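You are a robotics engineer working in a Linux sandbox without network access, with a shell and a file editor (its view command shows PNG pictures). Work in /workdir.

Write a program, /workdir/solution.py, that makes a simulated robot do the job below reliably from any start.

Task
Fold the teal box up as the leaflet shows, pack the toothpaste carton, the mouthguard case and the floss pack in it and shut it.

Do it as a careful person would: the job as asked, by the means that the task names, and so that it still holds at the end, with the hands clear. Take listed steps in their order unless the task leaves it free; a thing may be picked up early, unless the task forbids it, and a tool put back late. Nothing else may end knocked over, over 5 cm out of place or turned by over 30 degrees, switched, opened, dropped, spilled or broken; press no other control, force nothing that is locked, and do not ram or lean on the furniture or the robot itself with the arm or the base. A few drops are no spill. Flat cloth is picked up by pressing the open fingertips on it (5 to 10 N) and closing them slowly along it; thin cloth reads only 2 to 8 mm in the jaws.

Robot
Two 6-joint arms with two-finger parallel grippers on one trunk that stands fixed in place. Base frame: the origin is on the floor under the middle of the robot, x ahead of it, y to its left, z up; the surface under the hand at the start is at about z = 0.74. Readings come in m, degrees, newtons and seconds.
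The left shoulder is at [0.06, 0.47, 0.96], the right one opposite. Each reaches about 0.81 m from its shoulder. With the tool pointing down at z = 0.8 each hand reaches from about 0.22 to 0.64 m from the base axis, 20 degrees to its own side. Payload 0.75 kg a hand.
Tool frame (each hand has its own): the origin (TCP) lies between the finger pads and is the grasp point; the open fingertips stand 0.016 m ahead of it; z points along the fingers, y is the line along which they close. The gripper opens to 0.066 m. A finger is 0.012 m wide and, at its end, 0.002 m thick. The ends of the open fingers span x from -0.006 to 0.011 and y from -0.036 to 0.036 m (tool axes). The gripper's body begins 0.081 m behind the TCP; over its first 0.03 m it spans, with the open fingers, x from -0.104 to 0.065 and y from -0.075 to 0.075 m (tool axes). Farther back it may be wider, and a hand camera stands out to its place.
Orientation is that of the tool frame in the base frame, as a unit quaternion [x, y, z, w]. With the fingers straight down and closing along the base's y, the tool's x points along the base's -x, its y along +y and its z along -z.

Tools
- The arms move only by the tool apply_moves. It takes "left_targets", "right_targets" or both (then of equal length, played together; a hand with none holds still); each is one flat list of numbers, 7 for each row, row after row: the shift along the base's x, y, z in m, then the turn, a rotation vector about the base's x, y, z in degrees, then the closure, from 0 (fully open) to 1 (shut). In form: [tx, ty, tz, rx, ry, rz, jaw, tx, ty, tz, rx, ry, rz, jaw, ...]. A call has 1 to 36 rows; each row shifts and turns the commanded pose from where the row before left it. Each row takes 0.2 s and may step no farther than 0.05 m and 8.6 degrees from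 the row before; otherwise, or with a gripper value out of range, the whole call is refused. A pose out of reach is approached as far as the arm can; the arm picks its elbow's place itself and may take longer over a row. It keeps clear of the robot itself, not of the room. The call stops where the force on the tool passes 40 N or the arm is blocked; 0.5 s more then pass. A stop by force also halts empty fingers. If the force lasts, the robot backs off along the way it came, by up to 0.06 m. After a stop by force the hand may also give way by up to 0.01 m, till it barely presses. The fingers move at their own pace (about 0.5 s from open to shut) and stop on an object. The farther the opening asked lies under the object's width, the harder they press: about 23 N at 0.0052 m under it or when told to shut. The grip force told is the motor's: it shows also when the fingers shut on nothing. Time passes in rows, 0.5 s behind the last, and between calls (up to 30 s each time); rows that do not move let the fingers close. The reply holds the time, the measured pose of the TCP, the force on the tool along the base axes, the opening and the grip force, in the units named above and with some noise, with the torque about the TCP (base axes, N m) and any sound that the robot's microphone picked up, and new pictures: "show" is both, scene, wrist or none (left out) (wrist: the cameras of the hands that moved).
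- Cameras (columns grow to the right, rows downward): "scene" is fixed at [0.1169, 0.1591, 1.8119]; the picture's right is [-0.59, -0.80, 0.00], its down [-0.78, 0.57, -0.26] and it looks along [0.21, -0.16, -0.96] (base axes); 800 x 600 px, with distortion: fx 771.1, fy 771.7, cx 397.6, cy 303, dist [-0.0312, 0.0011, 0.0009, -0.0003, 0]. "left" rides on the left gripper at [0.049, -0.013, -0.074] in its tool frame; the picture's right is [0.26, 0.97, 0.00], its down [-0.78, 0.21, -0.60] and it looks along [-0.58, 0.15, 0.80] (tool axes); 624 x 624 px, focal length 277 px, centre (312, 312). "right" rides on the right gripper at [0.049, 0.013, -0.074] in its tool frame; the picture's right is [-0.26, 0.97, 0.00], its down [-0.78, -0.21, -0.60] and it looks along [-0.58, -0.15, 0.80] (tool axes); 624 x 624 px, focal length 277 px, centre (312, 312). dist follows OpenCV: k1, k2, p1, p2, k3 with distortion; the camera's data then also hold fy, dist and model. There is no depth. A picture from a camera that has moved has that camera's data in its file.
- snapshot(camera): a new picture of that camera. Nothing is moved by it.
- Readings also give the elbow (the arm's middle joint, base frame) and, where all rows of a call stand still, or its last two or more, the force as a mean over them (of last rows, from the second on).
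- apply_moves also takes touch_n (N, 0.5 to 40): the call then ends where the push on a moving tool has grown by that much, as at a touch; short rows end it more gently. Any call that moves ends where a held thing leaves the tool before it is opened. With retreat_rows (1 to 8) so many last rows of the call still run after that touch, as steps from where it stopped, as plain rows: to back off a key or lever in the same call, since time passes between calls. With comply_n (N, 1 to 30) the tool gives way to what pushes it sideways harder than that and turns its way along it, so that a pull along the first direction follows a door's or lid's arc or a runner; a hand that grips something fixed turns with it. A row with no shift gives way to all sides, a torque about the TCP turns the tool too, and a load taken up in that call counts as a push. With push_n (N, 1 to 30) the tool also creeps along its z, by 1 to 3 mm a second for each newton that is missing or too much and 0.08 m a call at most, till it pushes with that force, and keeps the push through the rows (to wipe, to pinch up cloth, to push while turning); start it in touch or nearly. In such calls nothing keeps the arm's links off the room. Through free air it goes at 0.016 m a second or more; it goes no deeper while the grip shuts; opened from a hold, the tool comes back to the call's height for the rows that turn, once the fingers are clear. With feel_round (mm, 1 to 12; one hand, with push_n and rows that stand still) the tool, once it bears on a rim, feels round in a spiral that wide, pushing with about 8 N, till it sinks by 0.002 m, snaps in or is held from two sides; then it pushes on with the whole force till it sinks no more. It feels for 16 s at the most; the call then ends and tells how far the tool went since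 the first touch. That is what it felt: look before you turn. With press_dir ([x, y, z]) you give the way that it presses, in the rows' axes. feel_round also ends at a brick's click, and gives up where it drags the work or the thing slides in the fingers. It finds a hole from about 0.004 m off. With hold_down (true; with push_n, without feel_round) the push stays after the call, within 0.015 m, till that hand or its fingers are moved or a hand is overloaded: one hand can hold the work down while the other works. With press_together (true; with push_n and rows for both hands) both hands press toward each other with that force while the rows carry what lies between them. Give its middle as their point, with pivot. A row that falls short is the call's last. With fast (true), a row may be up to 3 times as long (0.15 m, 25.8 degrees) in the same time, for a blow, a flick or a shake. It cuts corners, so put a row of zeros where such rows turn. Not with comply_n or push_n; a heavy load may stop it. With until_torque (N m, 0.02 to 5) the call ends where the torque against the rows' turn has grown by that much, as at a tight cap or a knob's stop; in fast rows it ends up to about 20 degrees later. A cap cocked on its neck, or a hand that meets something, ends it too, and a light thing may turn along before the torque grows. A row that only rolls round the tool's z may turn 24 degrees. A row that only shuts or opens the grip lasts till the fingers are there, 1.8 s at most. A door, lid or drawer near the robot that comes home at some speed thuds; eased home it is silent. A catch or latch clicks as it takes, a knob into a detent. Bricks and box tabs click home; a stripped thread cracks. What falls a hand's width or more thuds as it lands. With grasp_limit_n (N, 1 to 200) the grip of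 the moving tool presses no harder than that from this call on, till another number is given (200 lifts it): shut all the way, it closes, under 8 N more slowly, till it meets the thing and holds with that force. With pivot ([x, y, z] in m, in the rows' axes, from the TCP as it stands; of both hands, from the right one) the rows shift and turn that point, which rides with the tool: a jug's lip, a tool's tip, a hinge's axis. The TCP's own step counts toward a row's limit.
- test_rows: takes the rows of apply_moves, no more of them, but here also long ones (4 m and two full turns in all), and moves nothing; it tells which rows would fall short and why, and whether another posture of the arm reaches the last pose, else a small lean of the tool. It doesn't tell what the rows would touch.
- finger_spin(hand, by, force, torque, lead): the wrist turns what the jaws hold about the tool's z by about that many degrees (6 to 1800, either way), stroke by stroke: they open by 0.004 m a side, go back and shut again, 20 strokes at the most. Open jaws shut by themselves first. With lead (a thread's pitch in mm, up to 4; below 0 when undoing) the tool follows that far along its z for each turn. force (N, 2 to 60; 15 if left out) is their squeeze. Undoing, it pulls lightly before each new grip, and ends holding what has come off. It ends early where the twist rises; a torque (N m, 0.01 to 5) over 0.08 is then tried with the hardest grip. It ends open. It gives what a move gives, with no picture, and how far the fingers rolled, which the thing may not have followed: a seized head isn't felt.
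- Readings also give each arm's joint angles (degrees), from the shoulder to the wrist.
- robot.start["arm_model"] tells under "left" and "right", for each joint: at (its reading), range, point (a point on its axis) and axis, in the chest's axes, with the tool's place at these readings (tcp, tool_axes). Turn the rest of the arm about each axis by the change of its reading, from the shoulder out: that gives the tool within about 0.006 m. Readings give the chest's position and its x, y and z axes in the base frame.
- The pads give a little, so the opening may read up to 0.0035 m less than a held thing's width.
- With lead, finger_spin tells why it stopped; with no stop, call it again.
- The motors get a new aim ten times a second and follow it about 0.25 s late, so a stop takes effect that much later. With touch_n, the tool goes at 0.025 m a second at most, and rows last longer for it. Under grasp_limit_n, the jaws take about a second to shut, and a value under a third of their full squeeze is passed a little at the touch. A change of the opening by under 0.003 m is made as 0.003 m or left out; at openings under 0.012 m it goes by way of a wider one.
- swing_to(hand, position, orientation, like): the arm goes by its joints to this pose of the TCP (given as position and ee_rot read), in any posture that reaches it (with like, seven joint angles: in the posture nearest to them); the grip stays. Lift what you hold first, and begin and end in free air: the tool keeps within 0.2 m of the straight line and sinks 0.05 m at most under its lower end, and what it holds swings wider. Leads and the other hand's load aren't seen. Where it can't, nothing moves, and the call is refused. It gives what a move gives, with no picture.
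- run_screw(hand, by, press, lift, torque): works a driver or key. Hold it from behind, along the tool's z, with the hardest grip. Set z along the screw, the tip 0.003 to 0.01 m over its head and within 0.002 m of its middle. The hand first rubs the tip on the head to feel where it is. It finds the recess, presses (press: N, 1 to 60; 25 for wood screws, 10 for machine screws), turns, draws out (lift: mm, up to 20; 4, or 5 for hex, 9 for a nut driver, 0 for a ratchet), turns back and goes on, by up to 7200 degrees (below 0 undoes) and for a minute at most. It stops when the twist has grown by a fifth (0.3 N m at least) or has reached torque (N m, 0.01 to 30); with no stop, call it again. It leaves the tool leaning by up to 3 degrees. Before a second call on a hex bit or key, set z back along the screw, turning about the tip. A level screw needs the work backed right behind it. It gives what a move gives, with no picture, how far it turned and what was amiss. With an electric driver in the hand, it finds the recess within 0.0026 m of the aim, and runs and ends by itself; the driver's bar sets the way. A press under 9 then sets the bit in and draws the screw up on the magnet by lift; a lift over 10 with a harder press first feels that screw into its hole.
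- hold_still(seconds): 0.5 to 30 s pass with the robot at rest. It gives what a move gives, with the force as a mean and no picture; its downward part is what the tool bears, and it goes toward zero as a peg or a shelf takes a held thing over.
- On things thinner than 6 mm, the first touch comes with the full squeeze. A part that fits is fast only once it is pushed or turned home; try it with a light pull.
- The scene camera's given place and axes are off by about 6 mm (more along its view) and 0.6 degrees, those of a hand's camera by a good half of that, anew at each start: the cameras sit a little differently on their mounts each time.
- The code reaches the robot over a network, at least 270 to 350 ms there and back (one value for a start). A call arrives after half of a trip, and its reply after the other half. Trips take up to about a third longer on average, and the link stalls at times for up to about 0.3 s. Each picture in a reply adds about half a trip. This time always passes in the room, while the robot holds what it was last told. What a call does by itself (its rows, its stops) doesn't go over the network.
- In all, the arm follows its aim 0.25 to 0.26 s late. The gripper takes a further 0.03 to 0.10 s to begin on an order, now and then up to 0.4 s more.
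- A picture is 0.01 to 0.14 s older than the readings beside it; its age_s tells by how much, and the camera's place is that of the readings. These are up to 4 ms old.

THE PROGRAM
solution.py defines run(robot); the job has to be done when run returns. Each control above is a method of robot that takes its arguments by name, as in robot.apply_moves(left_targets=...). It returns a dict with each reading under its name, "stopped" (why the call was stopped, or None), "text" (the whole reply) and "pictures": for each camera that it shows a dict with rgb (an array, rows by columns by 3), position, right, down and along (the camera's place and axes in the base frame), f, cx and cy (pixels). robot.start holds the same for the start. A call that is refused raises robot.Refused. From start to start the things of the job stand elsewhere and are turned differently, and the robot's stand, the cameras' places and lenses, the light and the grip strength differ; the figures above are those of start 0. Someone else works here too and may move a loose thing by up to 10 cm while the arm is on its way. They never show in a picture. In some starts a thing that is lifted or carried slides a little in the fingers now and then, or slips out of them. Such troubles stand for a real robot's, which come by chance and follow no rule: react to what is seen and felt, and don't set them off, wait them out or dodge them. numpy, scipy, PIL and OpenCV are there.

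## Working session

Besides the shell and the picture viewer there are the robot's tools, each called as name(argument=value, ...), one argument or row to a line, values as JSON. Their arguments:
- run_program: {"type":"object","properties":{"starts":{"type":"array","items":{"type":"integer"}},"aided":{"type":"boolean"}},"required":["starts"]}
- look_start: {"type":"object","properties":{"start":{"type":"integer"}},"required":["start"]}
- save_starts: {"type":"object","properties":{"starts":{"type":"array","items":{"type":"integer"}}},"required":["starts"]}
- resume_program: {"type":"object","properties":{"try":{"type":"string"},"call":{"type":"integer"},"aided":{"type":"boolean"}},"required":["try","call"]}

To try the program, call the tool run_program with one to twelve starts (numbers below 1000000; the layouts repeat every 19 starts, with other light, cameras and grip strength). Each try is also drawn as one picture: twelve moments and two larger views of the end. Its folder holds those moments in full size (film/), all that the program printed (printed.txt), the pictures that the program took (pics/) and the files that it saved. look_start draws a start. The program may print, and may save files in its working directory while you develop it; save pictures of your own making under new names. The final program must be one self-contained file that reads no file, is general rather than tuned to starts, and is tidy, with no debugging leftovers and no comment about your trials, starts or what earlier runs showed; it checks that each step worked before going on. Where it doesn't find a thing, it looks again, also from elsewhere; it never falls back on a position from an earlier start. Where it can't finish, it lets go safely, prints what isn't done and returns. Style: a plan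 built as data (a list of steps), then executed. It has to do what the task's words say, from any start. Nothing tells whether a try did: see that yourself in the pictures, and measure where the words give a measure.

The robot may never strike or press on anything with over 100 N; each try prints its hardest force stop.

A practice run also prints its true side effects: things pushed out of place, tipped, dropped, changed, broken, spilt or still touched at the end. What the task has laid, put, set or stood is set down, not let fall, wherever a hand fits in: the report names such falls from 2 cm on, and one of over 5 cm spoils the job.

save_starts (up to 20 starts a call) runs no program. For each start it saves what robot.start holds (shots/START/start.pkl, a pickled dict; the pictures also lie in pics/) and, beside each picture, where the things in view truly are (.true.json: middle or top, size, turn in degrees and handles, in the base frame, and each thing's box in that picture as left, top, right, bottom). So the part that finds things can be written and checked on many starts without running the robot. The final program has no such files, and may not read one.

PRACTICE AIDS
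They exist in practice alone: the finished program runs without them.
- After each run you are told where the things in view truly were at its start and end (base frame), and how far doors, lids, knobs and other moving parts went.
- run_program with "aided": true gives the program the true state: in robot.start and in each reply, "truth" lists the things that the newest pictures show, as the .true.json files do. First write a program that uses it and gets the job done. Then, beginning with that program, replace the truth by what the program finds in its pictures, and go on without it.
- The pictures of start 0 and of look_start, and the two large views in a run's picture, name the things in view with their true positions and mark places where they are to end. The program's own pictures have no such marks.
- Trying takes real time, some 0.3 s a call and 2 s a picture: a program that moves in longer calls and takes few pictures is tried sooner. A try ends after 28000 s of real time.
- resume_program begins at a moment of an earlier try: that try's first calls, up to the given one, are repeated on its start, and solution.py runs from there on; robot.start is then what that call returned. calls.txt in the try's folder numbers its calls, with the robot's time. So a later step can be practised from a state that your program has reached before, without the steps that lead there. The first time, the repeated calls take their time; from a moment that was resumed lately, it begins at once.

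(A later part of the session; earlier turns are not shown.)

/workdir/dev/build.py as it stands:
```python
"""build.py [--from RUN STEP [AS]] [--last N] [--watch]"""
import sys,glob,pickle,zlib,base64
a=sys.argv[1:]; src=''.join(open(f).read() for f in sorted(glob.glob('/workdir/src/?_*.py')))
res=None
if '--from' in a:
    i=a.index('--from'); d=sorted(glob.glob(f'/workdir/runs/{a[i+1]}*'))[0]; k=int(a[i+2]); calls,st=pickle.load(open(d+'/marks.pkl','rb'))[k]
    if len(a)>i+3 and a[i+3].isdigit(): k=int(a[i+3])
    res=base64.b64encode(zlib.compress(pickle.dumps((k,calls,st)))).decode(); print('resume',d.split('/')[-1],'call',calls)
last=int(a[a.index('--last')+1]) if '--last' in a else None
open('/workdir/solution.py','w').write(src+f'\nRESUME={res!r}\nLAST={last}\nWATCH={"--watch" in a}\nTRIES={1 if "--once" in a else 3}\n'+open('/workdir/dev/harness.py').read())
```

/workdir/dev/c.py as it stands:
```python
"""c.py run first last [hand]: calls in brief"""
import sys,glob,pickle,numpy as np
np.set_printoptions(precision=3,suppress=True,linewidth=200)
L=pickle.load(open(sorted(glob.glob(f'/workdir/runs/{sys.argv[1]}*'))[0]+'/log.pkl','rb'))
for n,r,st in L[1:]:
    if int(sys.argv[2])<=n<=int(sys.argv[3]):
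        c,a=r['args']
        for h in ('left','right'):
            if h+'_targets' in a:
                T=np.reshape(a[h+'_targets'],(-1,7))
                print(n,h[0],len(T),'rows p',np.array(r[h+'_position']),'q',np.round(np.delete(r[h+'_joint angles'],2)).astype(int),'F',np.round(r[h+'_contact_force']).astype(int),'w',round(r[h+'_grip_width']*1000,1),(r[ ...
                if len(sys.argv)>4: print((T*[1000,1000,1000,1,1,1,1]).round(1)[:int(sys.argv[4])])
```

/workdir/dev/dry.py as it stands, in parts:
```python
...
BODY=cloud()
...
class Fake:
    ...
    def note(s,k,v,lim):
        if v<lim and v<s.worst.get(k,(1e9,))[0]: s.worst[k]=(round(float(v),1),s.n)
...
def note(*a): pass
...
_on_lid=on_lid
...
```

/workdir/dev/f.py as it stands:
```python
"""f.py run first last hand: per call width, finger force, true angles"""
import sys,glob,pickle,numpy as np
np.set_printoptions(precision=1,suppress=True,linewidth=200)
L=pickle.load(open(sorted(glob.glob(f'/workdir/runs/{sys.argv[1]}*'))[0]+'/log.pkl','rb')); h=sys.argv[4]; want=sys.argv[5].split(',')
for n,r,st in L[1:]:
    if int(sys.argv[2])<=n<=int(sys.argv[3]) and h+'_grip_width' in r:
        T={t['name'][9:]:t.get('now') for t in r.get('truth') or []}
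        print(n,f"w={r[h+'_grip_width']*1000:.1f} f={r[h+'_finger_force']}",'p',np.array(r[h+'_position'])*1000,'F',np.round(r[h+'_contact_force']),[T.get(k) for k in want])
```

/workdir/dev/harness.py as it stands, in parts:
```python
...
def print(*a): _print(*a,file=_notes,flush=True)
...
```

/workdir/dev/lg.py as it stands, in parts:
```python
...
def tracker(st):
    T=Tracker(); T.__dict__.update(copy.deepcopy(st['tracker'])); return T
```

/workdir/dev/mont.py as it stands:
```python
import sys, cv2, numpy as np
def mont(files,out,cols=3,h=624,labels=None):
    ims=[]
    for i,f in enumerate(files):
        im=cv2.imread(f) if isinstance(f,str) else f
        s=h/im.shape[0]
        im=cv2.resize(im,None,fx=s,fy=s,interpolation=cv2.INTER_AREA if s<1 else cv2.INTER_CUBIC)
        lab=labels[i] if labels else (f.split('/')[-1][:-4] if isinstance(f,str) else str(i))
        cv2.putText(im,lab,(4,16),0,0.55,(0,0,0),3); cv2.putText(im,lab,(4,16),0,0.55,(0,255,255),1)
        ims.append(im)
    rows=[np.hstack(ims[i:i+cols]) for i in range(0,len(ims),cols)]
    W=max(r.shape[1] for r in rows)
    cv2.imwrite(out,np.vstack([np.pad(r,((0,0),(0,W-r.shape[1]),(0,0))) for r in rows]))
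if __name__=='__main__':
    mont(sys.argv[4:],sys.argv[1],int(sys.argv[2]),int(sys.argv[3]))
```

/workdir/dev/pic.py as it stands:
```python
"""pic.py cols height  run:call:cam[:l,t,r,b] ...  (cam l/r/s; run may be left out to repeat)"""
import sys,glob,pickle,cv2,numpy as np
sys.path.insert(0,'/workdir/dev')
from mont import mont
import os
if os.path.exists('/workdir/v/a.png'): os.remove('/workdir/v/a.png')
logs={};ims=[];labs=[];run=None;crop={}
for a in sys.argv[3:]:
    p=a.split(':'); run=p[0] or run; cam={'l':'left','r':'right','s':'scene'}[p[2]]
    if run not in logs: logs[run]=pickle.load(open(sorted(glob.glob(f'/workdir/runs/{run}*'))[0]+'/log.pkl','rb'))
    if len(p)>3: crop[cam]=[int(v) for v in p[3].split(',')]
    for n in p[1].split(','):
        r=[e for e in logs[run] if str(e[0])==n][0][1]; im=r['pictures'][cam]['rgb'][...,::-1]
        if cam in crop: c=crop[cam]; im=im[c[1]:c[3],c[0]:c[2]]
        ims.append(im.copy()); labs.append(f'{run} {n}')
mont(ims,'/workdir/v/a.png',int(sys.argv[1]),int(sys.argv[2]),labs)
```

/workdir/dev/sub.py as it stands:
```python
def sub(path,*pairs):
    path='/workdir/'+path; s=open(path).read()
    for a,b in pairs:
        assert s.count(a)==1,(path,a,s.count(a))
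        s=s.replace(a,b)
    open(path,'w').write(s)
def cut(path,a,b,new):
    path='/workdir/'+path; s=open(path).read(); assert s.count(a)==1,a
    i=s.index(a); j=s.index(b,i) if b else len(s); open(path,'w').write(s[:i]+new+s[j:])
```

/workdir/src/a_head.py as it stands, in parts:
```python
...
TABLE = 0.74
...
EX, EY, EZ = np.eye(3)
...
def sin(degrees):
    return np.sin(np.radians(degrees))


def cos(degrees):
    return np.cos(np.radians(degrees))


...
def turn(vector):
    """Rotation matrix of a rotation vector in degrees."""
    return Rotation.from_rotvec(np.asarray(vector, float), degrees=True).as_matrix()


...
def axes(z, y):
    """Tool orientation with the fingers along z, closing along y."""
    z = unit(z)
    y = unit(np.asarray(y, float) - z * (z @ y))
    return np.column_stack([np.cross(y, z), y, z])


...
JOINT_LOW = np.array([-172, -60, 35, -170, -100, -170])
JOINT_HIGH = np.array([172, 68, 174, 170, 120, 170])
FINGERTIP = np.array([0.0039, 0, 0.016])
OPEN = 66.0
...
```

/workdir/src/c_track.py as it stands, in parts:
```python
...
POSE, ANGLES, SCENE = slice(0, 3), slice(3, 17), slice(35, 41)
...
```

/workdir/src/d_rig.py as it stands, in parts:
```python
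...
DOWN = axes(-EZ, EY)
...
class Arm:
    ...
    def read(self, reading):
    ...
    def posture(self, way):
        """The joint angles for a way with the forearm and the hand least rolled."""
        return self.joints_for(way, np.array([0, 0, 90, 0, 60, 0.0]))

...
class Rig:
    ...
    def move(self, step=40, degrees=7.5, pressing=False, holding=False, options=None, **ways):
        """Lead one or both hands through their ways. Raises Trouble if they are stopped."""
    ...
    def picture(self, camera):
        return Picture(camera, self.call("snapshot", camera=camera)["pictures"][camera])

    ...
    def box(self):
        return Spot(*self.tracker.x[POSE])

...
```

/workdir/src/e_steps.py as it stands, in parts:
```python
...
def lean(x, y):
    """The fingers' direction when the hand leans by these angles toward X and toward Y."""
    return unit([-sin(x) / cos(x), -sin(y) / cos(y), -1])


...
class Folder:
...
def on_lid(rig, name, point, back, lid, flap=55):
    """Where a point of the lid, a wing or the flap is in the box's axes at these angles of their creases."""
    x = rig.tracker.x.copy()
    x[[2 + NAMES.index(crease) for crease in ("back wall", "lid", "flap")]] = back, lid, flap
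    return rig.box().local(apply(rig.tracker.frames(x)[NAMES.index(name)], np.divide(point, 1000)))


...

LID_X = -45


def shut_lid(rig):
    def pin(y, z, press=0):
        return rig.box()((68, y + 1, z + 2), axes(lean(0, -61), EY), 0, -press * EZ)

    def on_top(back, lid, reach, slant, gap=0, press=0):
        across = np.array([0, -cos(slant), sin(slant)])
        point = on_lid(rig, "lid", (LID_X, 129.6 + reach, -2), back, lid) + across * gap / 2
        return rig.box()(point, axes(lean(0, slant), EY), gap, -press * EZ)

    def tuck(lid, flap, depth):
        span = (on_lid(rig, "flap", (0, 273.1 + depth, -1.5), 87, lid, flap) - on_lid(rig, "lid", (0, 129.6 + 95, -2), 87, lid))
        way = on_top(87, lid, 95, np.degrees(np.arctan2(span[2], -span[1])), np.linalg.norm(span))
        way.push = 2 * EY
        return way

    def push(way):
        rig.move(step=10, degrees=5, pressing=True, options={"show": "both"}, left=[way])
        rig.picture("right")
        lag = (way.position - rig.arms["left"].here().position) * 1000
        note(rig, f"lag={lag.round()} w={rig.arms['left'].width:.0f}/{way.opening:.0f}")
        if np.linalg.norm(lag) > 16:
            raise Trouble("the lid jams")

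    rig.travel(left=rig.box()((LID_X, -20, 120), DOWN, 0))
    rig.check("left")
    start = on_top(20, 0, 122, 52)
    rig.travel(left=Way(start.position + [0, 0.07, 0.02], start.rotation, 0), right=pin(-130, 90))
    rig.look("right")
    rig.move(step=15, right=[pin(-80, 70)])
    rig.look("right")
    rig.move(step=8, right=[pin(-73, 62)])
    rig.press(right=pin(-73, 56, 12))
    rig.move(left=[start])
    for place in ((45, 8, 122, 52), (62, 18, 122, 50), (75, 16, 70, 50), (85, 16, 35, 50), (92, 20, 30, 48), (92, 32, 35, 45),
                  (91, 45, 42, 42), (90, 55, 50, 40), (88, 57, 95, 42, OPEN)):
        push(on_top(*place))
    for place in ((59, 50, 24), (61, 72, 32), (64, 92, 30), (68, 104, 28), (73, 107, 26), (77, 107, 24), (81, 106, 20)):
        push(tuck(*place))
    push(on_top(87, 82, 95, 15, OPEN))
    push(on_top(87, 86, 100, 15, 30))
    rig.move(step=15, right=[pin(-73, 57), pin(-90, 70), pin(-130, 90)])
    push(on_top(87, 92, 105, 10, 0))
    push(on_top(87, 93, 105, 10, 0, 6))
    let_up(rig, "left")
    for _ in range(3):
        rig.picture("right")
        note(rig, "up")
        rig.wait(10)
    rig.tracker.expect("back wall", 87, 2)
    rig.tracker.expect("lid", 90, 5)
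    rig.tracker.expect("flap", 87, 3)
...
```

```bash
cd /workdir && cat > /tmp/e.py <<'EOF'
import sys; sys.path.insert(0,'/workdir/dev')
from sub import *
cut('src/e_steps.py','LID_X = -45','    def tuck(lid','''def shut_lid(rig):
    def pin(y, z, press=0):
        return rig.box()((25, y + 1, z + 2), turn(EZ * 20) @ axes(lean(0, -61), EY), 0, -press * EZ)

    def on_top(back, lid, reach, slant, aside=1, gap=0, press=0):
        tool = turn(-EX * slant) @ turn(-EY * 20 * aside) @ DOWN
        point = on_lid(rig, "lid", (25 - 50 * aside, 129.6 + reach, -2 - 1.5 * aside), back, lid)
        return rig.box()(point - tool[:, 1] * gap / 2, tool, gap, -press * EZ)

''')
sub('src/e_steps.py',('-span[1])), np.linalg.norm(span))','-span[1])), 1, min(OPEN, np.linalg.norm(span)))'),
('''(LID_X, -20, 120), DOWN, 0''','''(-25, -20, 120), turn(-EY * 20) @ DOWN, 0'''),
('on_top(20, 0, 122, 52)','on_top(20, 0, 122, 52, 0)'),
('pin(-73, 62)','pin(-74, 62)'),('pin(-73, 56, 12)','pin(-74, 56, 15)'),('pin(-73, 57)','pin(-74, 57)'),
('''(91, 45, 42, 42), (90, 55, 50, 40), (88, 57, 95, 42, OPEN)):
        push(on_top(*place))
''','''(91, 45, 42, 42), (90, 55, 50, 40)):
        push(on_top(*place, aside=0))
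    push(on_top(88, 57, 95, 42, gap=OPEN))
'''),
('95, 15, OPEN','95, 15, gap=OPEN'),('100, 15, 30','100, 15, gap=30'),('105, 10, 0))','105, 10))'),('105, 10, 0, 6','105, 10, press=6'),
('''        rig.picture("right")
        lag''','''        lag'''))
EOF
python3 /tmp/e.py; python3 dev/dry.py 18; python3 dev/build.py --from 052_start95 17 --once
```

```text
18 shut_lid  t=1061 {'l sing': (4.3, 16), 'l jump': (-83.5, 16), 'l q4': (-32.7, 16), 'hands': (32.2, 20), 'l q6': (-119.9, 29)}
resume 052_start95 call 792
```

resume_program(
  try="052_start95",
  call=792,
  aided=true,
)

```text
start 95: the program ran to its end; ended at 1615 s after 29 calls; force stops 0; side effects: wj kit lid is still touched; picture: runs/054_start95/film.png
truly, at the start (base frame, m): teal box middle [0.332, 0.114, 0.741], turned -10.0 degrees; toothpaste carton middle [0.253, -0.136, 0.753], turned -16.0 degrees; teal box inside top [0.332, 0.116, 0.743], turned -10.0 degrees; mouthguard case middle [0.487, -0.256, 0.752], turned 124.0 degrees; floss pack middle [0.434, -0.159, 0.75], turned -126.0 degrees; teal box front wall middle [0.313, 0.013, 0.741], turned to -0.0 degrees (shut 90.0, open 0.0); teal box right side middle [0.443, 0.094, 0.741], turned to -0.0 degrees (shut 90.0, open 0.0); teal box back wall middle [0.35, 0.216, 0.741], turned to -0.0 degrees (shut 90.0, open 0.0); teal box left side middle [0.22, 0.134, 0.741], turned to -0.0 degrees (shut 90.0, open 0.0); teal box wall top middle [0.308, -0.017, 0.741], turned to -0.0 degrees (shut 90.0, open 0.0); teal box right front ear middle [0.425, -0.007, 0.741], turned to -0.0 degrees (shut 90.0, open 0.0); teal box left front ear middle [0.202, 0.034, 0.741], turned to -0.0 degrees (shut 90.0, open 0.0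); teal box right back ear middle [0.461, 0.195, 0.741], turned to 0.0 degrees (shut 90.0, open 0.0); teal box inner wall middle [0.303, -0.046, 0.741], turned to -0.0 degrees (shut 90.0, open 0.0); teal box left back ear middle [0.239, 0.235, 0.741], turned to 0.0 degrees (shut 90.0, open 0.0); teal box lid middle [0.368, 0.312, 0.741], turned to 0.0 degrees (shut 90.0, open 0.0)
truly, at the end (base frame, m): teal box middle [0.341, 0.094, 0.741], turned 1.0 degrees; toothpaste carton middle [0.34, 0.132, 0.756], turned 0.0 degrees; mouthguard case middle [0.365, 0.077, 0.755], turned -92.0 degrees; floss pack middle [0.302, 0.075, 0.753], turned -86.0 degrees; teal box lid flap middle [0.342, 0.04, 0.883], turned to 51.5 degrees (shut 90.0, open 0.0); teal box lid middle [0.341, 0.116, 0.841], turned to 49.0 degrees (shut 90.0, open 0.0); teal box left lid wing middle [0.259, 0.099, 0.828], turned to 88.6 degrees (shut 90.0, open 0.0); teal box wall top middle [0.342, 0.02, 0.794], turned to 91.9 degrees (shut 90.0, open 0.0); teal box front wall middle [0.342, 0.017, 0.768], turned to 89.5 degrees (shut 90.0, open 0.0); teal box inner wall middle [0.342, 0.024, 0.768], turned to 87.3 degrees (shut 90.0, open 0.0); teal box right lid wing middle [0.423, 0.101, 0.828], turned to 91.4 degrees (shut 90.0, open 0.0); teal box left side middle [0.255, 0.093, 0.768], turned to 89.5 degrees (shut 90.0, open 0.0); teal box left back ear middle [0.283, 0.165, 0.768], turned to 92.5 degrees (shut 90.0, open 0.0); teal box back wall middle [0.341, 0.17, 0.768], turned to 90.5 degrees (shut 90.0, open 0.0); teal box right side middle [0.428, 0.095, 0.768], turned to 89.5 degrees (shut 90.0, open 0.0); teal box right back ear middle [0.398, 0.167, 0.768], turned to 92.4 degrees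 (shut 90.0, open 0.0)
truly, parts that move: teal box front wall turns from 90 (shut) to 0 (open) degrees: -0 at the start, -0 to 90.5 on the way, 89.5 at the end; teal box right side turns from 90 (shut) to 0 (open) degrees: -0 at the start, -0 to 89.5 on the way, 89.5 at the end; teal box back wall turns from 90 (shut) to 0 (open) degrees: -0 at the start, -0 to 90.6 on the way, 90.5 at the end; teal box left side turns from 90 (shut) to 0 (open) degrees: -0 at the start, -0 to 89.5 on the way, 89.5 at the end; teal box wall top turns from 90 (shut) to 0 (open) degrees: -0 at the start, -0 to 92.1 on the way, 91.9 at the end; teal box right front ear turns from 90 (shut) to 0 (open) degrees: -0 at the start, -0 to -0 on the way, -0 at the end; teal box left front ear turns from 90 (shut) to 0 (open) degrees: -0 at the start, -0 to 89.6 on the way, 89.6 at the end; teal box right back ear turns from 90 (shut) to 0 (open) degrees: 0 at the start, 0 to 92.4 on the way, 92.4 at the end
```

```bash
cd /workdir; sed -E 's/ +/ /g' runs/054_start95/notes.txt | grep -v ' see ' | cut -c1-130
```

```text
== 17 push the box within the left hand's reach call 792 t=1549.6
== 18 shut the lid call 798 t=None
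 809 lag=[-2. -2. -1.] w=0/0 [0.342 0.097 0. 0. ] ns=90 fs=90 nfe=90 nbe=90 fbe=90 front=90 top=92 inner=87 back=50 lid=2 nw=89 fw
 810 lag=[-3. -2. -2.] w=0/0 [0.342 0.097 0. 0. ] back=70 lid=5
 811 lag=[-2. -3. 1.] w=0/0 [0.342 0.097 0. 0. ] back=78
 812 lag=[-1. -3. 0.] w=0/0 [0.342 0.097 0. 0. ] back=86
 813 lag=[-4. -5. 0.] w=0/0 [0.342 0.097 0. 0. ] back=90 lid=12
 814 lag=[-5. -5. -1.] w=0/0 [0.342 0.097 0. 0. ] nbe=91 lid=24
 815 lag=[-5. -7. 0.] w=0/0 [0.342 0.097 0. 1. ] fbe=92 lid=37
 816 lag=[-4. -5. 0.] w=0/0 [0.342 0.097 0. 1. ] lid=49
 817 lag=[-3. -3. -1.] w=66/66 [0.341 0.096 0. 0. ]
818 REACH row 1 (row 1: the arm can't take that pose from this posture; short by 0.006 m and 2.0 degrees)
 818 lag=[ -2. -10. -14.] w=66/66 [0.341 0.096 0. 0. ]
 818 TROUBLE the lid jams ['shut_lid', 'push'] [0.341 0.096 0. 0. ]
FAILED
```

```bash
cd /workdir && cat > /tmp/e.py <<'EOF'
import sys; sys.path.insert(0,'/workdir/dev')
from sub import *
sub('src/e_steps.py',('''        tool = turn(-EX * slant) @ turn(-EY * 20 * aside) @ DOWN
        point = on_lid(rig, "lid", (25 - 50 * aside, 129.6 + reach, -2 - 1.5 * aside), back, lid)
''','''        away = np.interp(slant, (-5, 25), (20, 0))
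        tool = turn(-EX * slant) @ turn(-EY * away) @ DOWN
        point = on_lid(rig, "lid", (25 - 50 * aside, 129.6 + reach, -2 - 5 * sin(away)), back, lid)
'''),('push(on_top(88, 57, 95, 42, gap=OPEN))','push(on_top(88, 57, 95, 40, gap=OPEN))'))
EOF
python3 /tmp/e.py; python3 dev/dry.py 18; python3 dev/c.py 054_start95 813 818
```

```text
18 shut_lid  t=1062 {'hands': (25.3, 23)}
813 l 2 rows p [0.383 0.181 0.84 ] q [ 23  23 121  81  45 -40] F [-9 11  5] w 0.0 
814 l 1 rows p [0.384 0.172 0.843] q [ 25  22 120  76  42 -34] F [-1  5 -7] w 0.0 
815 l 1 rows p [0.383 0.163 0.842] q [ 28  22 118  71  40 -27] F [ 0  8 -7] w 0.0 
816 l 2 rows p [0.381 0.151 0.842] q [ 30  23 115  66  39 -20] F [-10  10   4] w 0.0 
817 l 11 rows p [0.326 0.093 0.89 ] q [ 52  10 127 116   8 -51] F [10 -7 -6] w 65.8 
818 l 5 rows p [0.322 0.093 0.887] q [ 53  10 125  66   6  -1] F [-6 10  5] w 66.0 
```

```bash
cd /workdir && python3 dev/build.py --from 052_start95 17 --once
```

```text
resume 052_start95 call 792
```

resume_program(
  try="052_start95",
  call=792,
  aided=true,
)

```text
start 95: the program ran to its end; ended at 1675 s after 46 calls; force stops 0; side effects: wj kit roll is still touched; picture: runs/055_start95/film.png
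truly, at the start (base frame, m): teal box middle [0.332, 0.114, 0.741], turned -10.0 degrees; toothpaste carton middle [0.253, -0.136, 0.753], turned -16.0 degrees; teal box inside top [0.332, 0.116, 0.743], turned -10.0 degrees; mouthguard case middle [0.487, -0.256, 0.752], turned 124.0 degrees; floss pack middle [0.434, -0.159, 0.75], turned -126.0 degrees; teal box front wall middle [0.313, 0.013, 0.741], turned to -0.0 degrees (shut 90.0, open 0.0); teal box right side middle [0.443, 0.094, 0.741], turned to -0.0 degrees (shut 90.0, open 0.0); teal box back wall middle [0.35, 0.216, 0.741], turned to -0.0 degrees (shut 90.0, open 0.0); teal box left side middle [0.22, 0.134, 0.741], turned to -0.0 degrees (shut 90.0, open 0.0); teal box wall top middle [0.308, -0.017, 0.741], turned to -0.0 degrees (shut 90.0, open 0.0); teal box right front ear middle [0.425, -0.007, 0.741], turned to -0.0 degrees (shut 90.0, open 0.0); teal box left front ear middle [0.202, 0.034, 0.741], turned to -0.0 degrees (shut 90.0, open 0.0); teal box right back ear middle [0.461, 0.195, 0.741], turned to 0.0 degrees (shut 90.0, open 0.0); teal box inner wall middle [0.303, -0.046, 0.741], turned to -0.0 degrees (shut 90.0, open 0.0); teal box left back ear middle [0.239, 0.235, 0.741], turned to 0.0 degrees (shut 90.0, open 0.0); teal box lid middle [0.368, 0.312, 0.741], turned to 0.0 degrees (shut 90.0, open 0.0)
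truly, at the end (base frame, m): teal box middle [0.32, -0.5, 0.945], turned 80.0 degrees; teal box wall top middle [0.278, -0.518, 1.024], turned to 70.0 degrees (shut 90.0, open 0.0); teal box front wall middle [0.305, -0.522, 1.022], turned to 89.5 degrees (shut 90.0, open 0.0); teal box inner wall middle [0.301, -0.519, 1.015], turned to 105.5 degrees (shut 90.0, open 0.0); teal box lid flap middle [0.303, -0.518, 1.01], turned to 89.7 degrees (shut 90.0, open 0.0); teal box lid middle [0.27, -0.492, 0.948], turned to 93.9 degrees (shut 90.0, open 0.0); teal box right side middle [0.309, -0.416, 0.977], turned to 89.7 degrees (shut 90.0, open 0.0); teal box right lid wing middle [0.304, -0.418, 0.972], turned to 89.2 degrees (shut 90.0, open 0.0); teal box left lid wing middle [0.276, -0.573, 0.922], turned to 88.0 degrees (shut 90.0, open 0.0); teal box left side middle [0.28, -0.578, 0.924], turned to 89.7 degrees (shut 90.0, open 0.0); teal box back wall middle [0.284, -0.472, 0.878], turned to 87.7 degrees (shut 90.0, open 0.0); teal box left back ear middle [0.275, -0.527, 0.864], turned to 89.5 degrees (shut 90.0, open 0.0)
truly, parts that move: teal box front wall turns from 90 (shut) to 0 (open) degrees: -0 at the start, -0 to 90.6 on the way, 89.5 at the end; teal box right side turns from 90 (shut) to 0 (open) degrees: -0 at the start, -0 to 89.7 on the way, 89.7 at the end; teal box back wall turns from 90 (shut) to 0 (open) degrees: -0 at the start, -0 to 90.6 on the way, 87.7 at the end; teal box left side turns from 90 (shut) to 0 (open) degrees: -0 at the start, -0 to 89.7 on the way, 89.7 at the end; teal box wall top turns from 90 (shut) to 0 (open) degrees: -0 at the start, -0 to 93.5 on the way, 70 at the end; teal box right front ear turns from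 90 (shut) to 0 (open) degrees: -0 at the start, -0 to -0 on the way, -0 at the end; teal box left front ear turns from 90 (shut) to 0 (open) degrees: -0 at the start, -0 to 89.6 on the way, 89.6 at the end; teal box right back ear turns from 90 (shut) to 0 (open) degrees: 0 at the start, 0 to 93.2 on the way, 89.5 at the end
```

```bash
cd /workdir; sed -E 's/ +/ /g' runs/055_start95/notes.txt | grep -v ' see ' | cut -c1-130 | tail -n +9
```

```text
 815 lag=[-5. -6. 0.] w=0/0 [0.343 0.096 0. 1. ] nbe=93 fbe=93 lid=38
 816 lag=[-4. -4. 0.] w=0/0 [0.343 0.096 0. 0. ] lid=49
 817 lag=[-3. -3. -2.] w=66/66 [0.342 0.095 0. 0. ]
 818 lag=[-2. -3. -2.] w=66/66 [0.342 0.095 0. 0. ] lid=55 flap=56
 819 lag=[-2. -2. -3.] w=66/66 [0.342 0.095 0. 0. ] back=87 lid=65
 820 lag=[-2. 1. -4.] w=59/59 [0.342 0.095 0. 0. ] nbe=89 back=85 lid=71 flap=72
 821 lag=[-2. 2. -5.] w=53/52 [0.342 0.096 0. 0. ] lid=73 flap=90
 822 lag=[-1. 3. -6.] w=51/50 [0.342 0.096 0. 0. ] lid=76 flap=97
 823 lag=[-1. 3. -5.] w=51/50 [0.342 0.096 0. 0. ] lid=79 fw=90
 824 lag=[-1. 2. -4.] w=51/49 [0.342 0.096 0. 0. ] lid=81
 825 lag=[-3. -3. -2.] w=66/66 [0.342 0.096 0. 0. ] flap=93
 826 lag=[-2. 0. -4.] w=30/30 [0.342 0.096 0. 0. ] back=87 lid=83
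 828 lag=[-1. -1. -2.] w=0/0 [ 0.343 0.028 0. 12. ] fbe=90 top=84 inner=96 lid=94 flap=85
 829 lag=[-1. -0. -4.] w=0/0 [ 0.343 0.027 0. 12. ]
 831 up [ 0.343 0.027 0. 12. ]
 833 up [ 0.342 0.025 0. 13. ]
 835 up [ 0.343 0.024 0. 14. ] top=82 inner=98
 838 end [ 0.321 -0.5 80. 80. ] top=70 inner=106 flap=90
== 19 END call 838 [ 0.344 0.096 -0.544]
```

```bash
cd /workdir && python3 dev/f.py 055_start95 801 837 right "wall top,inner wall" | cut -c1-110 | awk 'NR<9 || NR%3==0'; python3 dev/pic.py 3 450 055_start95:804,830,834:r:150,150,450,400 :824,826,829:l
```

```text
801 w=0.0 f=26.1 p [375.7 -42.9 835.4] F [-12. -10.   5.] [92.1, 87.1]
803 w=0.0 f=25.8 p [370.3   7.7 810.4] F [-12. -11.   7.] [92.1, 87.1]
805 w=0.0 f=26.1 p [371.2  14.2 804.1] F [-13. -12.   7.] [92.1, 87.1]
806 w=0.0 f=25.4 p [371.3  15.5 799.5] F [ -6. -11.  26.] [92.1, 87.1]
807 w=0.0 f=26.7 p [371.2  15.3 799.1] F [7. 6. 9.] [92.4, 87.1]
808 w=0.0 f=26.3 p [371.1  15.2 799.2] F [7. 7. 9.] [92.4, 87.1]
809 w=0.0 f=26.5 p [371.1  15.  799.2] F [5. 4. 8.] [92.8, 87.1]
810 w=0.0 f=26.3 p [371.2  14.8 799.4] F [4. 4. 9.] [92.8, 87.1]
811 w=0.0 f=26.7 p [371.1  14.7 799.4] F [4. 4. 9.] [92.9, 87.1]
814 w=0.0 f=26.2 p [371.1  14.4 799.4] F [ 4.  2. 11.] [92.9, 87.1]
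817 w=0.0 f=26.2 p [370.7  14.1 799.4] F [3. 2. 9.] [93.5, 87.0]
820 w=0.0 f=26.1 p [370.7  14.  799.4] F [ 3.  2. 10.] [93.5, 87.0]
823 w=0.0 f=26.5 p [370.5  14.2 799.4] F [ 3.  3. 11.] [93.5, 86.9]
826 w=0.0 f=26.0 p [370.3  14.4 799.4] F [ 1.  1. 11.] [93.5, 86.9]
829 w=0.0 f=26.1 p [370.6 -42.2 829.7] F [ 11.  11. -13.] [83.5, 95.7]
834 w=0.0 f=26.5 p [370.7 -43.  834.3] F [ 4.  3. -6.] [81.5, 97.6]Traceback (most recent call last):
  File "/workdir/dev/pic.py", line 13, in <module>
    r=[e for e in logs[run] if str(e[0])==n][0][1]; im=r['pictures'][cam]['rgb'][...,::-1]
                                                       ~~~~~~~~~~~~~^^^^^
KeyError: 'right'
```

View /workdir/v/a.png

```text
The path /workdir/v/a.png does not exist. Please provide a valid path.
```

```bash
cd /workdir && python3 dev/pic.py 3 450 055_start95:804,831,835:r:150,150,450,400 :824,826,829:l
```

```text
(no output)
```

View /workdir/v/a.png

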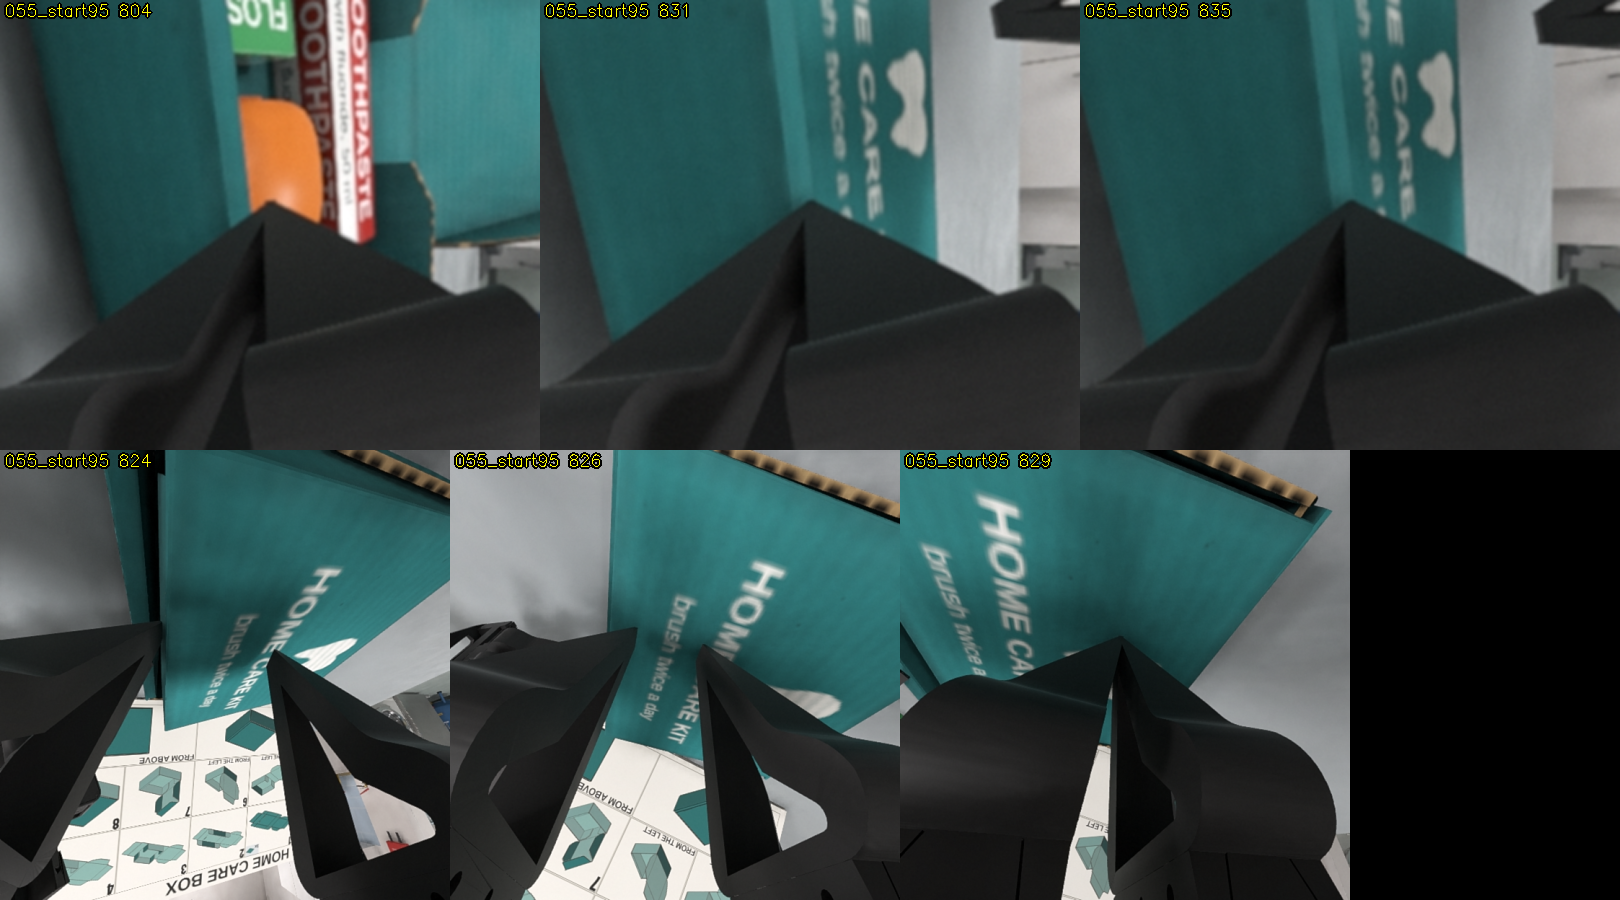

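```bash
cd /workdir && cat > /tmp/e.py <<'EOF'
import sys; sys.path.insert(0,'/workdir/dev')
from sub import *
sub('src/e_steps.py',('''(25, y + 1, z + 2), turn(EZ * 20) @ axes(lean(0, -61), EY), 0, -press''','''(25, y + 2, z + 4), turn(EZ * 20) @ axes(lean(0, -61), EY), 5, -press'''),
('(68, 104, 28), (73, 107, 26), (77, 107, 24), (81, 106, 20)','(67, 106, 29), (71, 113, 28), (76, 113, 26), (81, 110, 22)'),
('''    rig.move(step=15, right=[pin(-74, 57), pin(-90, 70), pin(-130, 90)])
''','''    rig.move(step=15, right=[pin(-74, 57), pin(-84, 66)])
    rig.picture("right")
    note(rig, "off")
    rig.move(step=15, right=[pin(-130, 90)])
'''))
EOF
python3 /tmp/e.py; python3 dev/dry.py 18; python3 dev/build.py --from 052_start95 17 --once
```

```text
18 shut_lid  t=1063 {'hands': (23.8, 23)}
resume 052_start95 call 792
```

resume_program(
  try="052_start95",
  call=792,
  aided=true,
)

```text
start 95: the program ran to its end; ended at 1676 s after 47 calls; force stops 0; side effects: wj kit roll is still touched; picture: runs/056_start95/film.png
truly, at the start (base frame, m): teal box middle [0.332, 0.114, 0.741], turned -10.0 degrees; toothpaste carton middle [0.253, -0.136, 0.753], turned -16.0 degrees; teal box inside top [0.332, 0.116, 0.743], turned -10.0 degrees; mouthguard case middle [0.487, -0.256, 0.752], turned 124.0 degrees; floss pack middle [0.434, -0.159, 0.75], turned -126.0 degrees; teal box front wall middle [0.313, 0.013, 0.741], turned to -0.0 degrees (shut 90.0, open 0.0); teal box right side middle [0.443, 0.094, 0.741], turned to -0.0 degrees (shut 90.0, open 0.0); teal box back wall middle [0.35, 0.216, 0.741], turned to -0.0 degrees (shut 90.0, open 0.0); teal box left side middle [0.22, 0.134, 0.741], turned to -0.0 degrees (shut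 90.0, open 0.0); teal box wall top middle [0.308, -0.017, 0.741], turned to -0.0 degrees (shut 90.0, open 0.0); teal box right front ear middle [0.425, -0.007, 0.741], turned to -0.0 degrees (shut 90.0, open 0.0); teal box left front ear middle [0.202, 0.034, 0.741], turned to -0.0 degrees (shut 90.0, open 0.0); teal box right back ear middle [0.461, 0.195, 0.741], turned to 0.0 degrees (shut 90.0, open 0.0); teal box inner wall middle [0.303, -0.046, 0.741], turned to -0.0 degrees (shut 90.0, open 0.0); teal box left back ear middle [0.239, 0.235, 0.741], turned to 0.0 degrees (shut 90.0, open 0.0); teal box lid middle [0.368, 0.312, 0.741], turned to 0.0 degrees (shut 90.0, open 0.0)
truly, at the end (base frame, m): teal box middle [0.324, -0.503, 0.946], turned 80.0 degrees; teal box wall top middle [0.279, -0.52, 1.024], turned to 70.8 degrees (shut 90.0, open 0.0); teal box front wall middle [0.307, -0.524, 1.023], turned to 89.4 degrees (shut 90.0, open 0.0); teal box inner wall middle [0.303, -0.521, 1.015], turned to 103.5 degrees (shut 90.0, open 0.0); teal box lid flap middle [0.304, -0.52, 1.01], turned to 91.2 degrees (shut 90.0, open 0.0); teal box lid middle [0.273, -0.495, 0.947], turned to 93.7 degrees (shut 90.0, open 0.0); teal box right lid wing middle [0.306, -0.421, 0.971], turned to 89.4 degrees (shut 90.0, open 0.0); teal box right side middle [0.311, -0.419, 0.975], turned to 89.7 degrees (shut 90.0, open 0.0); teal box left lid wing middle [0.28, -0.577, 0.923], turned to 88.0 degrees (shut 90.0, open 0.0); teal box left side middle [0.284, -0.582, 0.925], turned to 89.6 degrees (shut 90.0, open 0.0); teal box back wall middle [0.289, -0.476, 0.877], turned to 87.7 degrees (shut 90.0, open 0.0); teal box left back ear middle [0.28, -0.532, 0.864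], turned to 89.5 degrees (shut 90.0, open 0.0)
truly, parts that move: teal box front wall turns from 90 (shut) to 0 (open) degrees: -0 at the start, -0 to 90.5 on the way, 89.4 at the end; teal box right side turns from 90 (shut) to 0 (open) degrees: -0 at the start, -0 to 89.7 on the way, 89.7 at the end; teal box back wall turns from 90 (shut) to 0 (open) degrees: -0 at the start, -0 to 90.7 on the way, 87.7 at the end; teal box left side turns from 90 (shut) to 0 (open) degrees: -0 at the start, -0 to 89.7 on the way, 89.6 at the end; teal box wall top turns from 90 (shut) to 0 (open) degrees: -0 at the start, -0 to 92.9 on the way, 70.8 at the end; teal box right front ear turns from 90 (shut) to 0 (open) degrees: -0 at the start, -0 to -0 on the way, -0 at the end; teal box left front ear turns from 90 (shut) to 0 (open) degrees: -0 at the start, -0 to 89.6 on the way, 89.6 at the end; teal box right back ear turns from 90 (shut) to 0 (open) degrees: 0 at the start, 0 to 95.4 on the way, 89.4 at the end
```

```bash
cd /workdir; sed -E 's/ +/ /g' runs/056_start95/notes.txt | cut -c1-130 | tail -n 20
```

```text
 815 lag=[-1. -3. 3.] w=0/0 [0.342 0.096 0. 0. ] lid=53
 816 lag=[-0. -2. 2.] w=66/66 [0.342 0.096 0. 0. ]
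 817 lag=[0. 0. 2.] w=66/66 [0.342 0.096 0. 0. ] lid=56 flap=55
 818 lag=[0. 0. 1.] w=66/66 [0.342 0.096 0. 0. ] back=88 lid=66 flap=57
 819 lag=[-0. 4. -4.] w=59/59 [0.342 0.096 0. 0. ] nbe=89 back=85 lid=70 flap=62
 820 lag=[-0. 5. -2.] w=52/52 [0.342 0.096 0. 0. ] lid=72 flap=91
 821 lag=[ 0. 4. -1.] w=48/48 [0.342 0.096 0. 0. ] lid=75 flap=103
 822 lag=[ 0. 3. -2.] w=48/48 [0.342 0.096 0. 0. ] lid=78 flap=105
 823 lag=[ 0. 2. -0.] w=48/48 [0.342 0.096 0. 0. ] back=87 lid=82 fw=90
 824 lag=[-0. -1. 3.] w=64/66 [0.342 0.096 0. 0. ] flap=94
 825 lag=[ 0. 3. -1.] w=30/30 [0.342 0.096 0. 0. ] lid=85 flap=92
 827 off [0.338 0.083 1. 1. ] fbe=89
 829 lag=[ 1. 2. -2.] w=0/0 [ 0.344 0.022 1. 12. ] nbe=91 top=82 inner=97 back=90 lid=93 flap=87
 830 lag=[ 1. 2. -3.] w=0/0 [ 0.344 0.021 0. 12. ]
 832 up [ 0.344 0.021 0. 12. ] back=88 lid=95 flap=85
 834 up [ 0.344 0.02 0. 14. ] nbe=90
 836 up [ 0.344 0.019 0. 15. ] top=79 inner=100
 839 see scene 0.00 d[ 19.6 598.5 -80.4] top=71(90) inner=104(90) flap=91(87)
 839 end [ 0.324 -0.503 80. 81. ] top=71 inner=104 flap=91
== 19 END call 839 [ 0.344 0.096 -0.446]
```

```bash
cd /workdir && cat > /tmp/h.py <<'EOF'
import sys; sys.argv=['x']; __name__='m'
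exec(open('/workdir/dev/dry.py').read())
rig.tracker.x[POSE]=0.34,0.1,0; box=rig.box()
FING=np.array([(x,s*y,16-b) for b in range(0,90,10) for x in (-1-0.35*min(b,45),8.7+0.2*b) for s in(1,-1) for y in (0,2.5+0.41*min(b,60))])/1000
def body(w,g=0):
    F=FING+np.sign(FING[:,1:2])*EY*g/2000
    return w.position+(np.vstack([BODY,F])-FINGERTIP)@w.rotation.T
def left(X,lx,lid,flap,d):
    B=_on_lid(rig,"lid",(X,129.6+95,-2),87,lid); A=_on_lid(rig,"flap",(X,273.1+d,-1.5),87,lid,flap); s=np.degrees(np.arctan2((A-B)[2],-(A-B)[1]))
    return body(box((A+B)/2,turn(EX*-s)@turn(EY*lx)@DOWN),np.linalg.norm(A-B))
L=cKDTree(np.vstack([left(-25,-20,*pl) for pl in ((67,106,29),(76,113,26),(81,110,22))]))
x=rig.tracker.x.copy(); res=[]
for XR in (30,45):
  for az in (0,15,30,45,60):
    for ln in (40,47,53,60,70):
      for roll in (-90,-70,-55,55,70,90,110,-110):
        T=turn(EZ*az)@turn(EX*ln)@DOWN@turn(EZ*roll)
        R=box((XR,-74,59),T); P=body(R); q=rig.arms['right'].posture(R)
        tab=(P[:,2].min()-TABLE)*1000; leaf=((0.51-P[:,0])*cos(31)+(P[:,2]-TABLE)*sin(31)).min()*1000
        play=np.r_[q-JOINT_LOW,JOINT_HIGH-q,q[4]-12,q[2]-40].min()
        if tab>15 and leaf>15 and play>4: res.append((round(L.query(P)[0].min()*1000),XR,az,ln,roll,round(tab),round(leaf),q.round()))
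for XR in (30,45):
  for r in sorted([r for r in res if r[1]==XR],key=lambda r:-r[0])[:7]: print(r)
EOF
python3 /tmp/h.py
```

```text
(34, 30, 30, 70, -55, 25, 46, array([ 38.,  59.,  69.,  79.,  72., -90.]))
(25, 30, 15, 70, -55, 25, 71, array([  40.,   52.,   86.,   94.,   59., -100.]))
(24, 30, 30, 53, 90, 17, 40, array([41., 53., 70., 62., 63., 67.]))
(22, 30, 30, 70, -110, 24, 50, array([  38.,   59.,   70.,   79.,   71., -146.]))
(20, 30, 30, 53, 110, 16, 62, array([41., 53., 71., 62., 63., 87.]))
(20, 30, 30, 60, -55, 44, 58, array([ 40.,  55.,  70.,  69.,  66., -83.]))
(18, 30, 30, 53, 70, 16, 20, array([41., 53., 70., 62., 63., 47.]))
(49, 45, 30, 70, -55, 25, 33, array([ 37.,  61.,  64.,  77.,  73., -88.]))
(36, 45, 15, 70, -55, 25, 58, array([ 38.,  53.,  83.,  92.,  60., -97.]))
(34, 45, 30, 60, -55, 44, 46, array([ 39.,  57.,  65.,  68.,  68., -81.]))
(29, 45, 30, 70, -70, 24, 30, array([  37.,   61.,   65.,   77.,   73., -103.]))
(27, 45, 30, 53, 90, 17, 27, array([40., 55., 66., 61., 65., 69.]))
(26, 45, 15, 70, -70, 24, 53, array([  39.,   53.,   83.,   92.,   60., -112.]))
(24, 45, 15, 60, -55, 44, 68, array([ 40.,  50.,  82.,  81.,  53., -87.]))
```

```bash
cd /workdir && cat > /tmp/e.py <<'EOF'
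import sys; sys.path.insert(0,'/workdir/dev')
from sub import *
sub('src/e_steps.py',('''        return rig.box()((25, y + 2, z + 4), turn(EZ * 20) @ axes(lean(0, -61), EY), 5, -press * EZ)
''','''        tool = turn(EZ * 30) @ axes(lean(0, -51), EX)
        return rig.box()((38, y, z) + 4.8 * tool[:, 0], tool, 0, -press * EZ)
'''),('(25 - 50 * aside,','(30 - 55 * aside,'),('pin(-74, 56, 15)','pin(-74, 56, 12)'))
EOF
python3 /tmp/e.py; python3 dev/dry.py 18; python3 -c "
exec(open('/workdir/src/a_head.py').read()); exec(open('/workdir/src/e_steps.py').read().split('def find_box')[0]); print(turn(EZ * 30) @ axes(lean(0, -51), EX))"; python3 dev/build.py --from 052_start95 17 --once
```

```text
18 shut_lid  t=1065 {'hands': (21.7, 22)}
[[-0.3146602   0.8660254  -0.38857298]
 [ 0.54500745  0.5         0.67302815]
 [ 0.77714596  0.         -0.62932039]]
resume 052_start95 call 792
```

resume_program(
  try="052_start95",
  call=792,
  aided=true,
)

```text
start 95: the program ran to its end; ended at 1621 s after 31 calls; force stops 0; side effects: wj kit flap is still touched; picture: runs/057_start95/film.png
truly, at the start (base frame, m): teal box middle [0.332, 0.114, 0.741], turned -10.0 degrees; toothpaste carton middle [0.253, -0.136, 0.753], turned -16.0 degrees; teal box inside top [0.332, 0.116, 0.743], turned -10.0 degrees; mouthguard case middle [0.487, -0.256, 0.752], turned 124.0 degrees; floss pack middle [0.434, -0.159, 0.75], turned -126.0 degrees; teal box front wall middle [0.313, 0.013, 0.741], turned to -0.0 degrees (shut 90.0, open 0.0); teal box right side middle [0.443, 0.094, 0.741], turned to -0.0 degrees (shut 90.0, open 0.0); teal box back wall middle [0.35, 0.216, 0.741], turned to -0.0 degrees (shut 90.0, open 0.0); teal box left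 side middle [0.22, 0.134, 0.741], turned to -0.0 degrees (shut 90.0, open 0.0); teal box wall top middle [0.308, -0.017, 0.741], turned to -0.0 degrees (shut 90.0, open 0.0); teal box right front ear middle [0.425, -0.007, 0.741], turned to -0.0 degrees (shut 90.0, open 0.0); teal box left front ear middle [0.202, 0.034, 0.741], turned to -0.0 degrees (shut 90.0, open 0.0); teal box right back ear middle [0.461, 0.195, 0.741], turned to 0.0 degrees (shut 90.0, open 0.0); teal box inner wall middle [0.303, -0.046, 0.741], turned to -0.0 degrees (shut 90.0, open 0.0); teal box left back ear middle [0.239, 0.235, 0.741], turned to 0.0 degrees (shut 90.0, open 0.0); teal box lid middle [0.368, 0.312, 0.741], turned to 0.0 degrees (shut 90.0, open 0.0)
truly, at the end (base frame, m): teal box middle [0.347, 0.101, 0.741], turned -5.0 degrees; toothpaste carton middle [0.35, 0.143, 0.756], turned -6.0 degrees; mouthguard case middle [0.37, 0.084, 0.755], turned -95.0 degrees; floss pack middle [0.305, 0.089, 0.753], turned -95.0 degrees; teal box lid flap middle [0.341, 0.036, 0.836], turned to 69.0 degrees (shut 90.0, open 0.0); teal box wall top middle [0.34, 0.028, 0.794], turned to 92.6 degrees (shut 90.0, open 0.0); teal box lid middle [0.349, 0.116, 0.823], turned to 71.3 degrees (shut 90.0, open 0.0); teal box left lid wing middle [0.265, 0.113, 0.806], turned to 88.3 degrees (shut 90.0, open 0.0); teal box inner wall middle [0.341, 0.032, 0.768], turned to 86.6 degrees (shut 90.0, open 0.0); teal box front wall middle [0.34, 0.024, 0.768], turned to 89.5 degrees (shut 90.0, open 0.0); teal box left side middle [0.261, 0.109, 0.768], turned to 89.7 degrees (shut 90.0, open 0.0); teal box right lid wing middle [0.429, 0.098, 0.806], turned to 90.9 degrees (shut 90.0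, open 0.0); teal box right side middle [0.433, 0.093, 0.768], turned to 89.7 degrees (shut 90.0, open 0.0); teal box left back ear middle [0.297, 0.18, 0.768], turned to 89.3 degrees (shut 90.0, open 0.0); teal box back wall middle [0.355, 0.179, 0.768], turned to 85.2 degrees (shut 90.0, open 0.0); teal box right back ear middle [0.411, 0.169, 0.768], turned to 89.3 degrees (shut 90.0, open 0.0)
truly, parts that move: teal box front wall turns from 90 (shut) to 0 (open) degrees: -0 at the start, -0 to 90.5 on the way, 89.5 at the end; teal box right side turns from 90 (shut) to 0 (open) degrees: -0 at the start, -0 to 89.7 on the way, 89.7 at the end; teal box back wall turns from 90 (shut) to 0 (open) degrees: -0 at the start, -0 to 90.6 on the way, 85.2 at the end; teal box left side turns from 90 (shut) to 0 (open) degrees: -0 at the start, -0 to 89.7 on the way, 89.7 at the end; teal box wall top turns from 90 (shut) to 0 (open) degrees: -0 at the start, -0 to 94 on the way, 92.6 at the end; teal box right front ear turns from 90 (shut) to 0 (open) degrees: -0 at the start, -0 to -0 on the way, -0 at the end; teal box left front ear turns from 90 (shut) to 0 (open) degrees: -0 at the start, -0 to 89.6 on the way, 89.6 at the end; teal box right back ear turns from 90 (shut) to 0 (open) degrees: 0 at the start, 0 to 92.5 on the way, 89.3 at the end
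```

```bash
cd /workdir; sed -E 's/ +/ /g' runs/057_start95/notes.txt | cut -c1-130 | tail -n 28
```

```text
== 17 push the box within the left hand's reach call 792 t=1549.6
 794 see scene 0.98 d[-0.2 -1.3 -0.4] nw=89 flap=52(54)
 798 see scene 0.97 d[ 1.5 -0.3 -0.4] ns=90 fs=90 nfe=90 nbe=90 fbe=90 front=90 top=92(90) inner=87(90) back=27 nw=89 fw=91 flap=5
== 18 shut the lid call 798 t=None
 800 see left 0.99 d[ 1.5 -0.3 -0.4] ns=90 fs=90 nfe=90 nbe=90 fbe=90 front=90 top=92(90) inner=87(90) back=27 nw=89 fw=91 flap=52
 802 see right 0.97 d[ 1.5 -0.3 -0.4] ns=90 fs=90 nfe=90 nbe=90 fbe=90 front=90 top=92(90) inner=87(90) back=27 nw=89 fw=91 flap=5
 804 see right 0.95 d[ 1.4 -0.4 -0.4] ns=90 fs=90 nfe=90 nbe=90 fbe=90 front=90 top=92(90) inner=87(90) back=27 nw=89 fw=91 flap=5
 808 lag=[ 1. 2. -1.] w=0/0 [0.342 0.096 0. 0. ] ns=90 fs=90 nfe=90 nbe=90 fbe=90 front=90 top=92 inner=87 back=50 lid=2 nw=89 fw=
 809 lag=[2. 0. 1.] w=0/0 [0.342 0.096 0. 0. ] back=71 lid=5
 810 lag=[2. 1. 1.] w=0/0 [0.342 0.096 0. 0. ] back=80
 811 lag=[ 1. -1. -1.] w=0/0 [0.342 0.096 0. 0. ] back=88
 812 lag=[-0. -2. 0.] w=0/0 [0.342 0.096 0. 0. ] back=90 lid=18
 813 lag=[-1. -1. -1.] w=0/0 [ 0.343 0.091 -1. 0. ] nbe=92 fbe=92 lid=23
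 814 lag=[-1. -2. 1.] w=0/0 [ 0.343 0.091 -1. 1. ] lid=37
 815 lag=[-2. -2. 0.] w=0/0 [ 0.343 0.091 -1. 1. ] lid=47
 816 lag=[-1. -0. -0.] w=66/66 [ 0.342 0.09 -1. 0. ] lid=50
 817 lag=[ 0. 1. -1.] w=66/66 [ 0.342 0.09 -1. 0. ] lid=56 flap=55
 818 lag=[-1. 1. -8.] w=66/66 [ 0.342 0.09 -1. 0. ] nbe=89 back=84 lid=66 flap=48
 819 lag=[ -2. 6. -13.] w=58/59 [ 0.342 0.09 -1. 0. ] fbe=89 top=94 flap=66
 820 lag=[ -2. 10. -18.] w=52/52 [ 0.342 0.09 -1. 0. ] flap=74
 820 TROUBLE the lid jams ['shut_lid', 'push'] [ 0.342 0.09 -1. 0. ]
FAILED
```

```bash
cd /workdir && python3 dev/pic.py 3 500 057_start95:816,818,820:l :816,818,820:s:150,100,520,400
```

```text
(no output)
```

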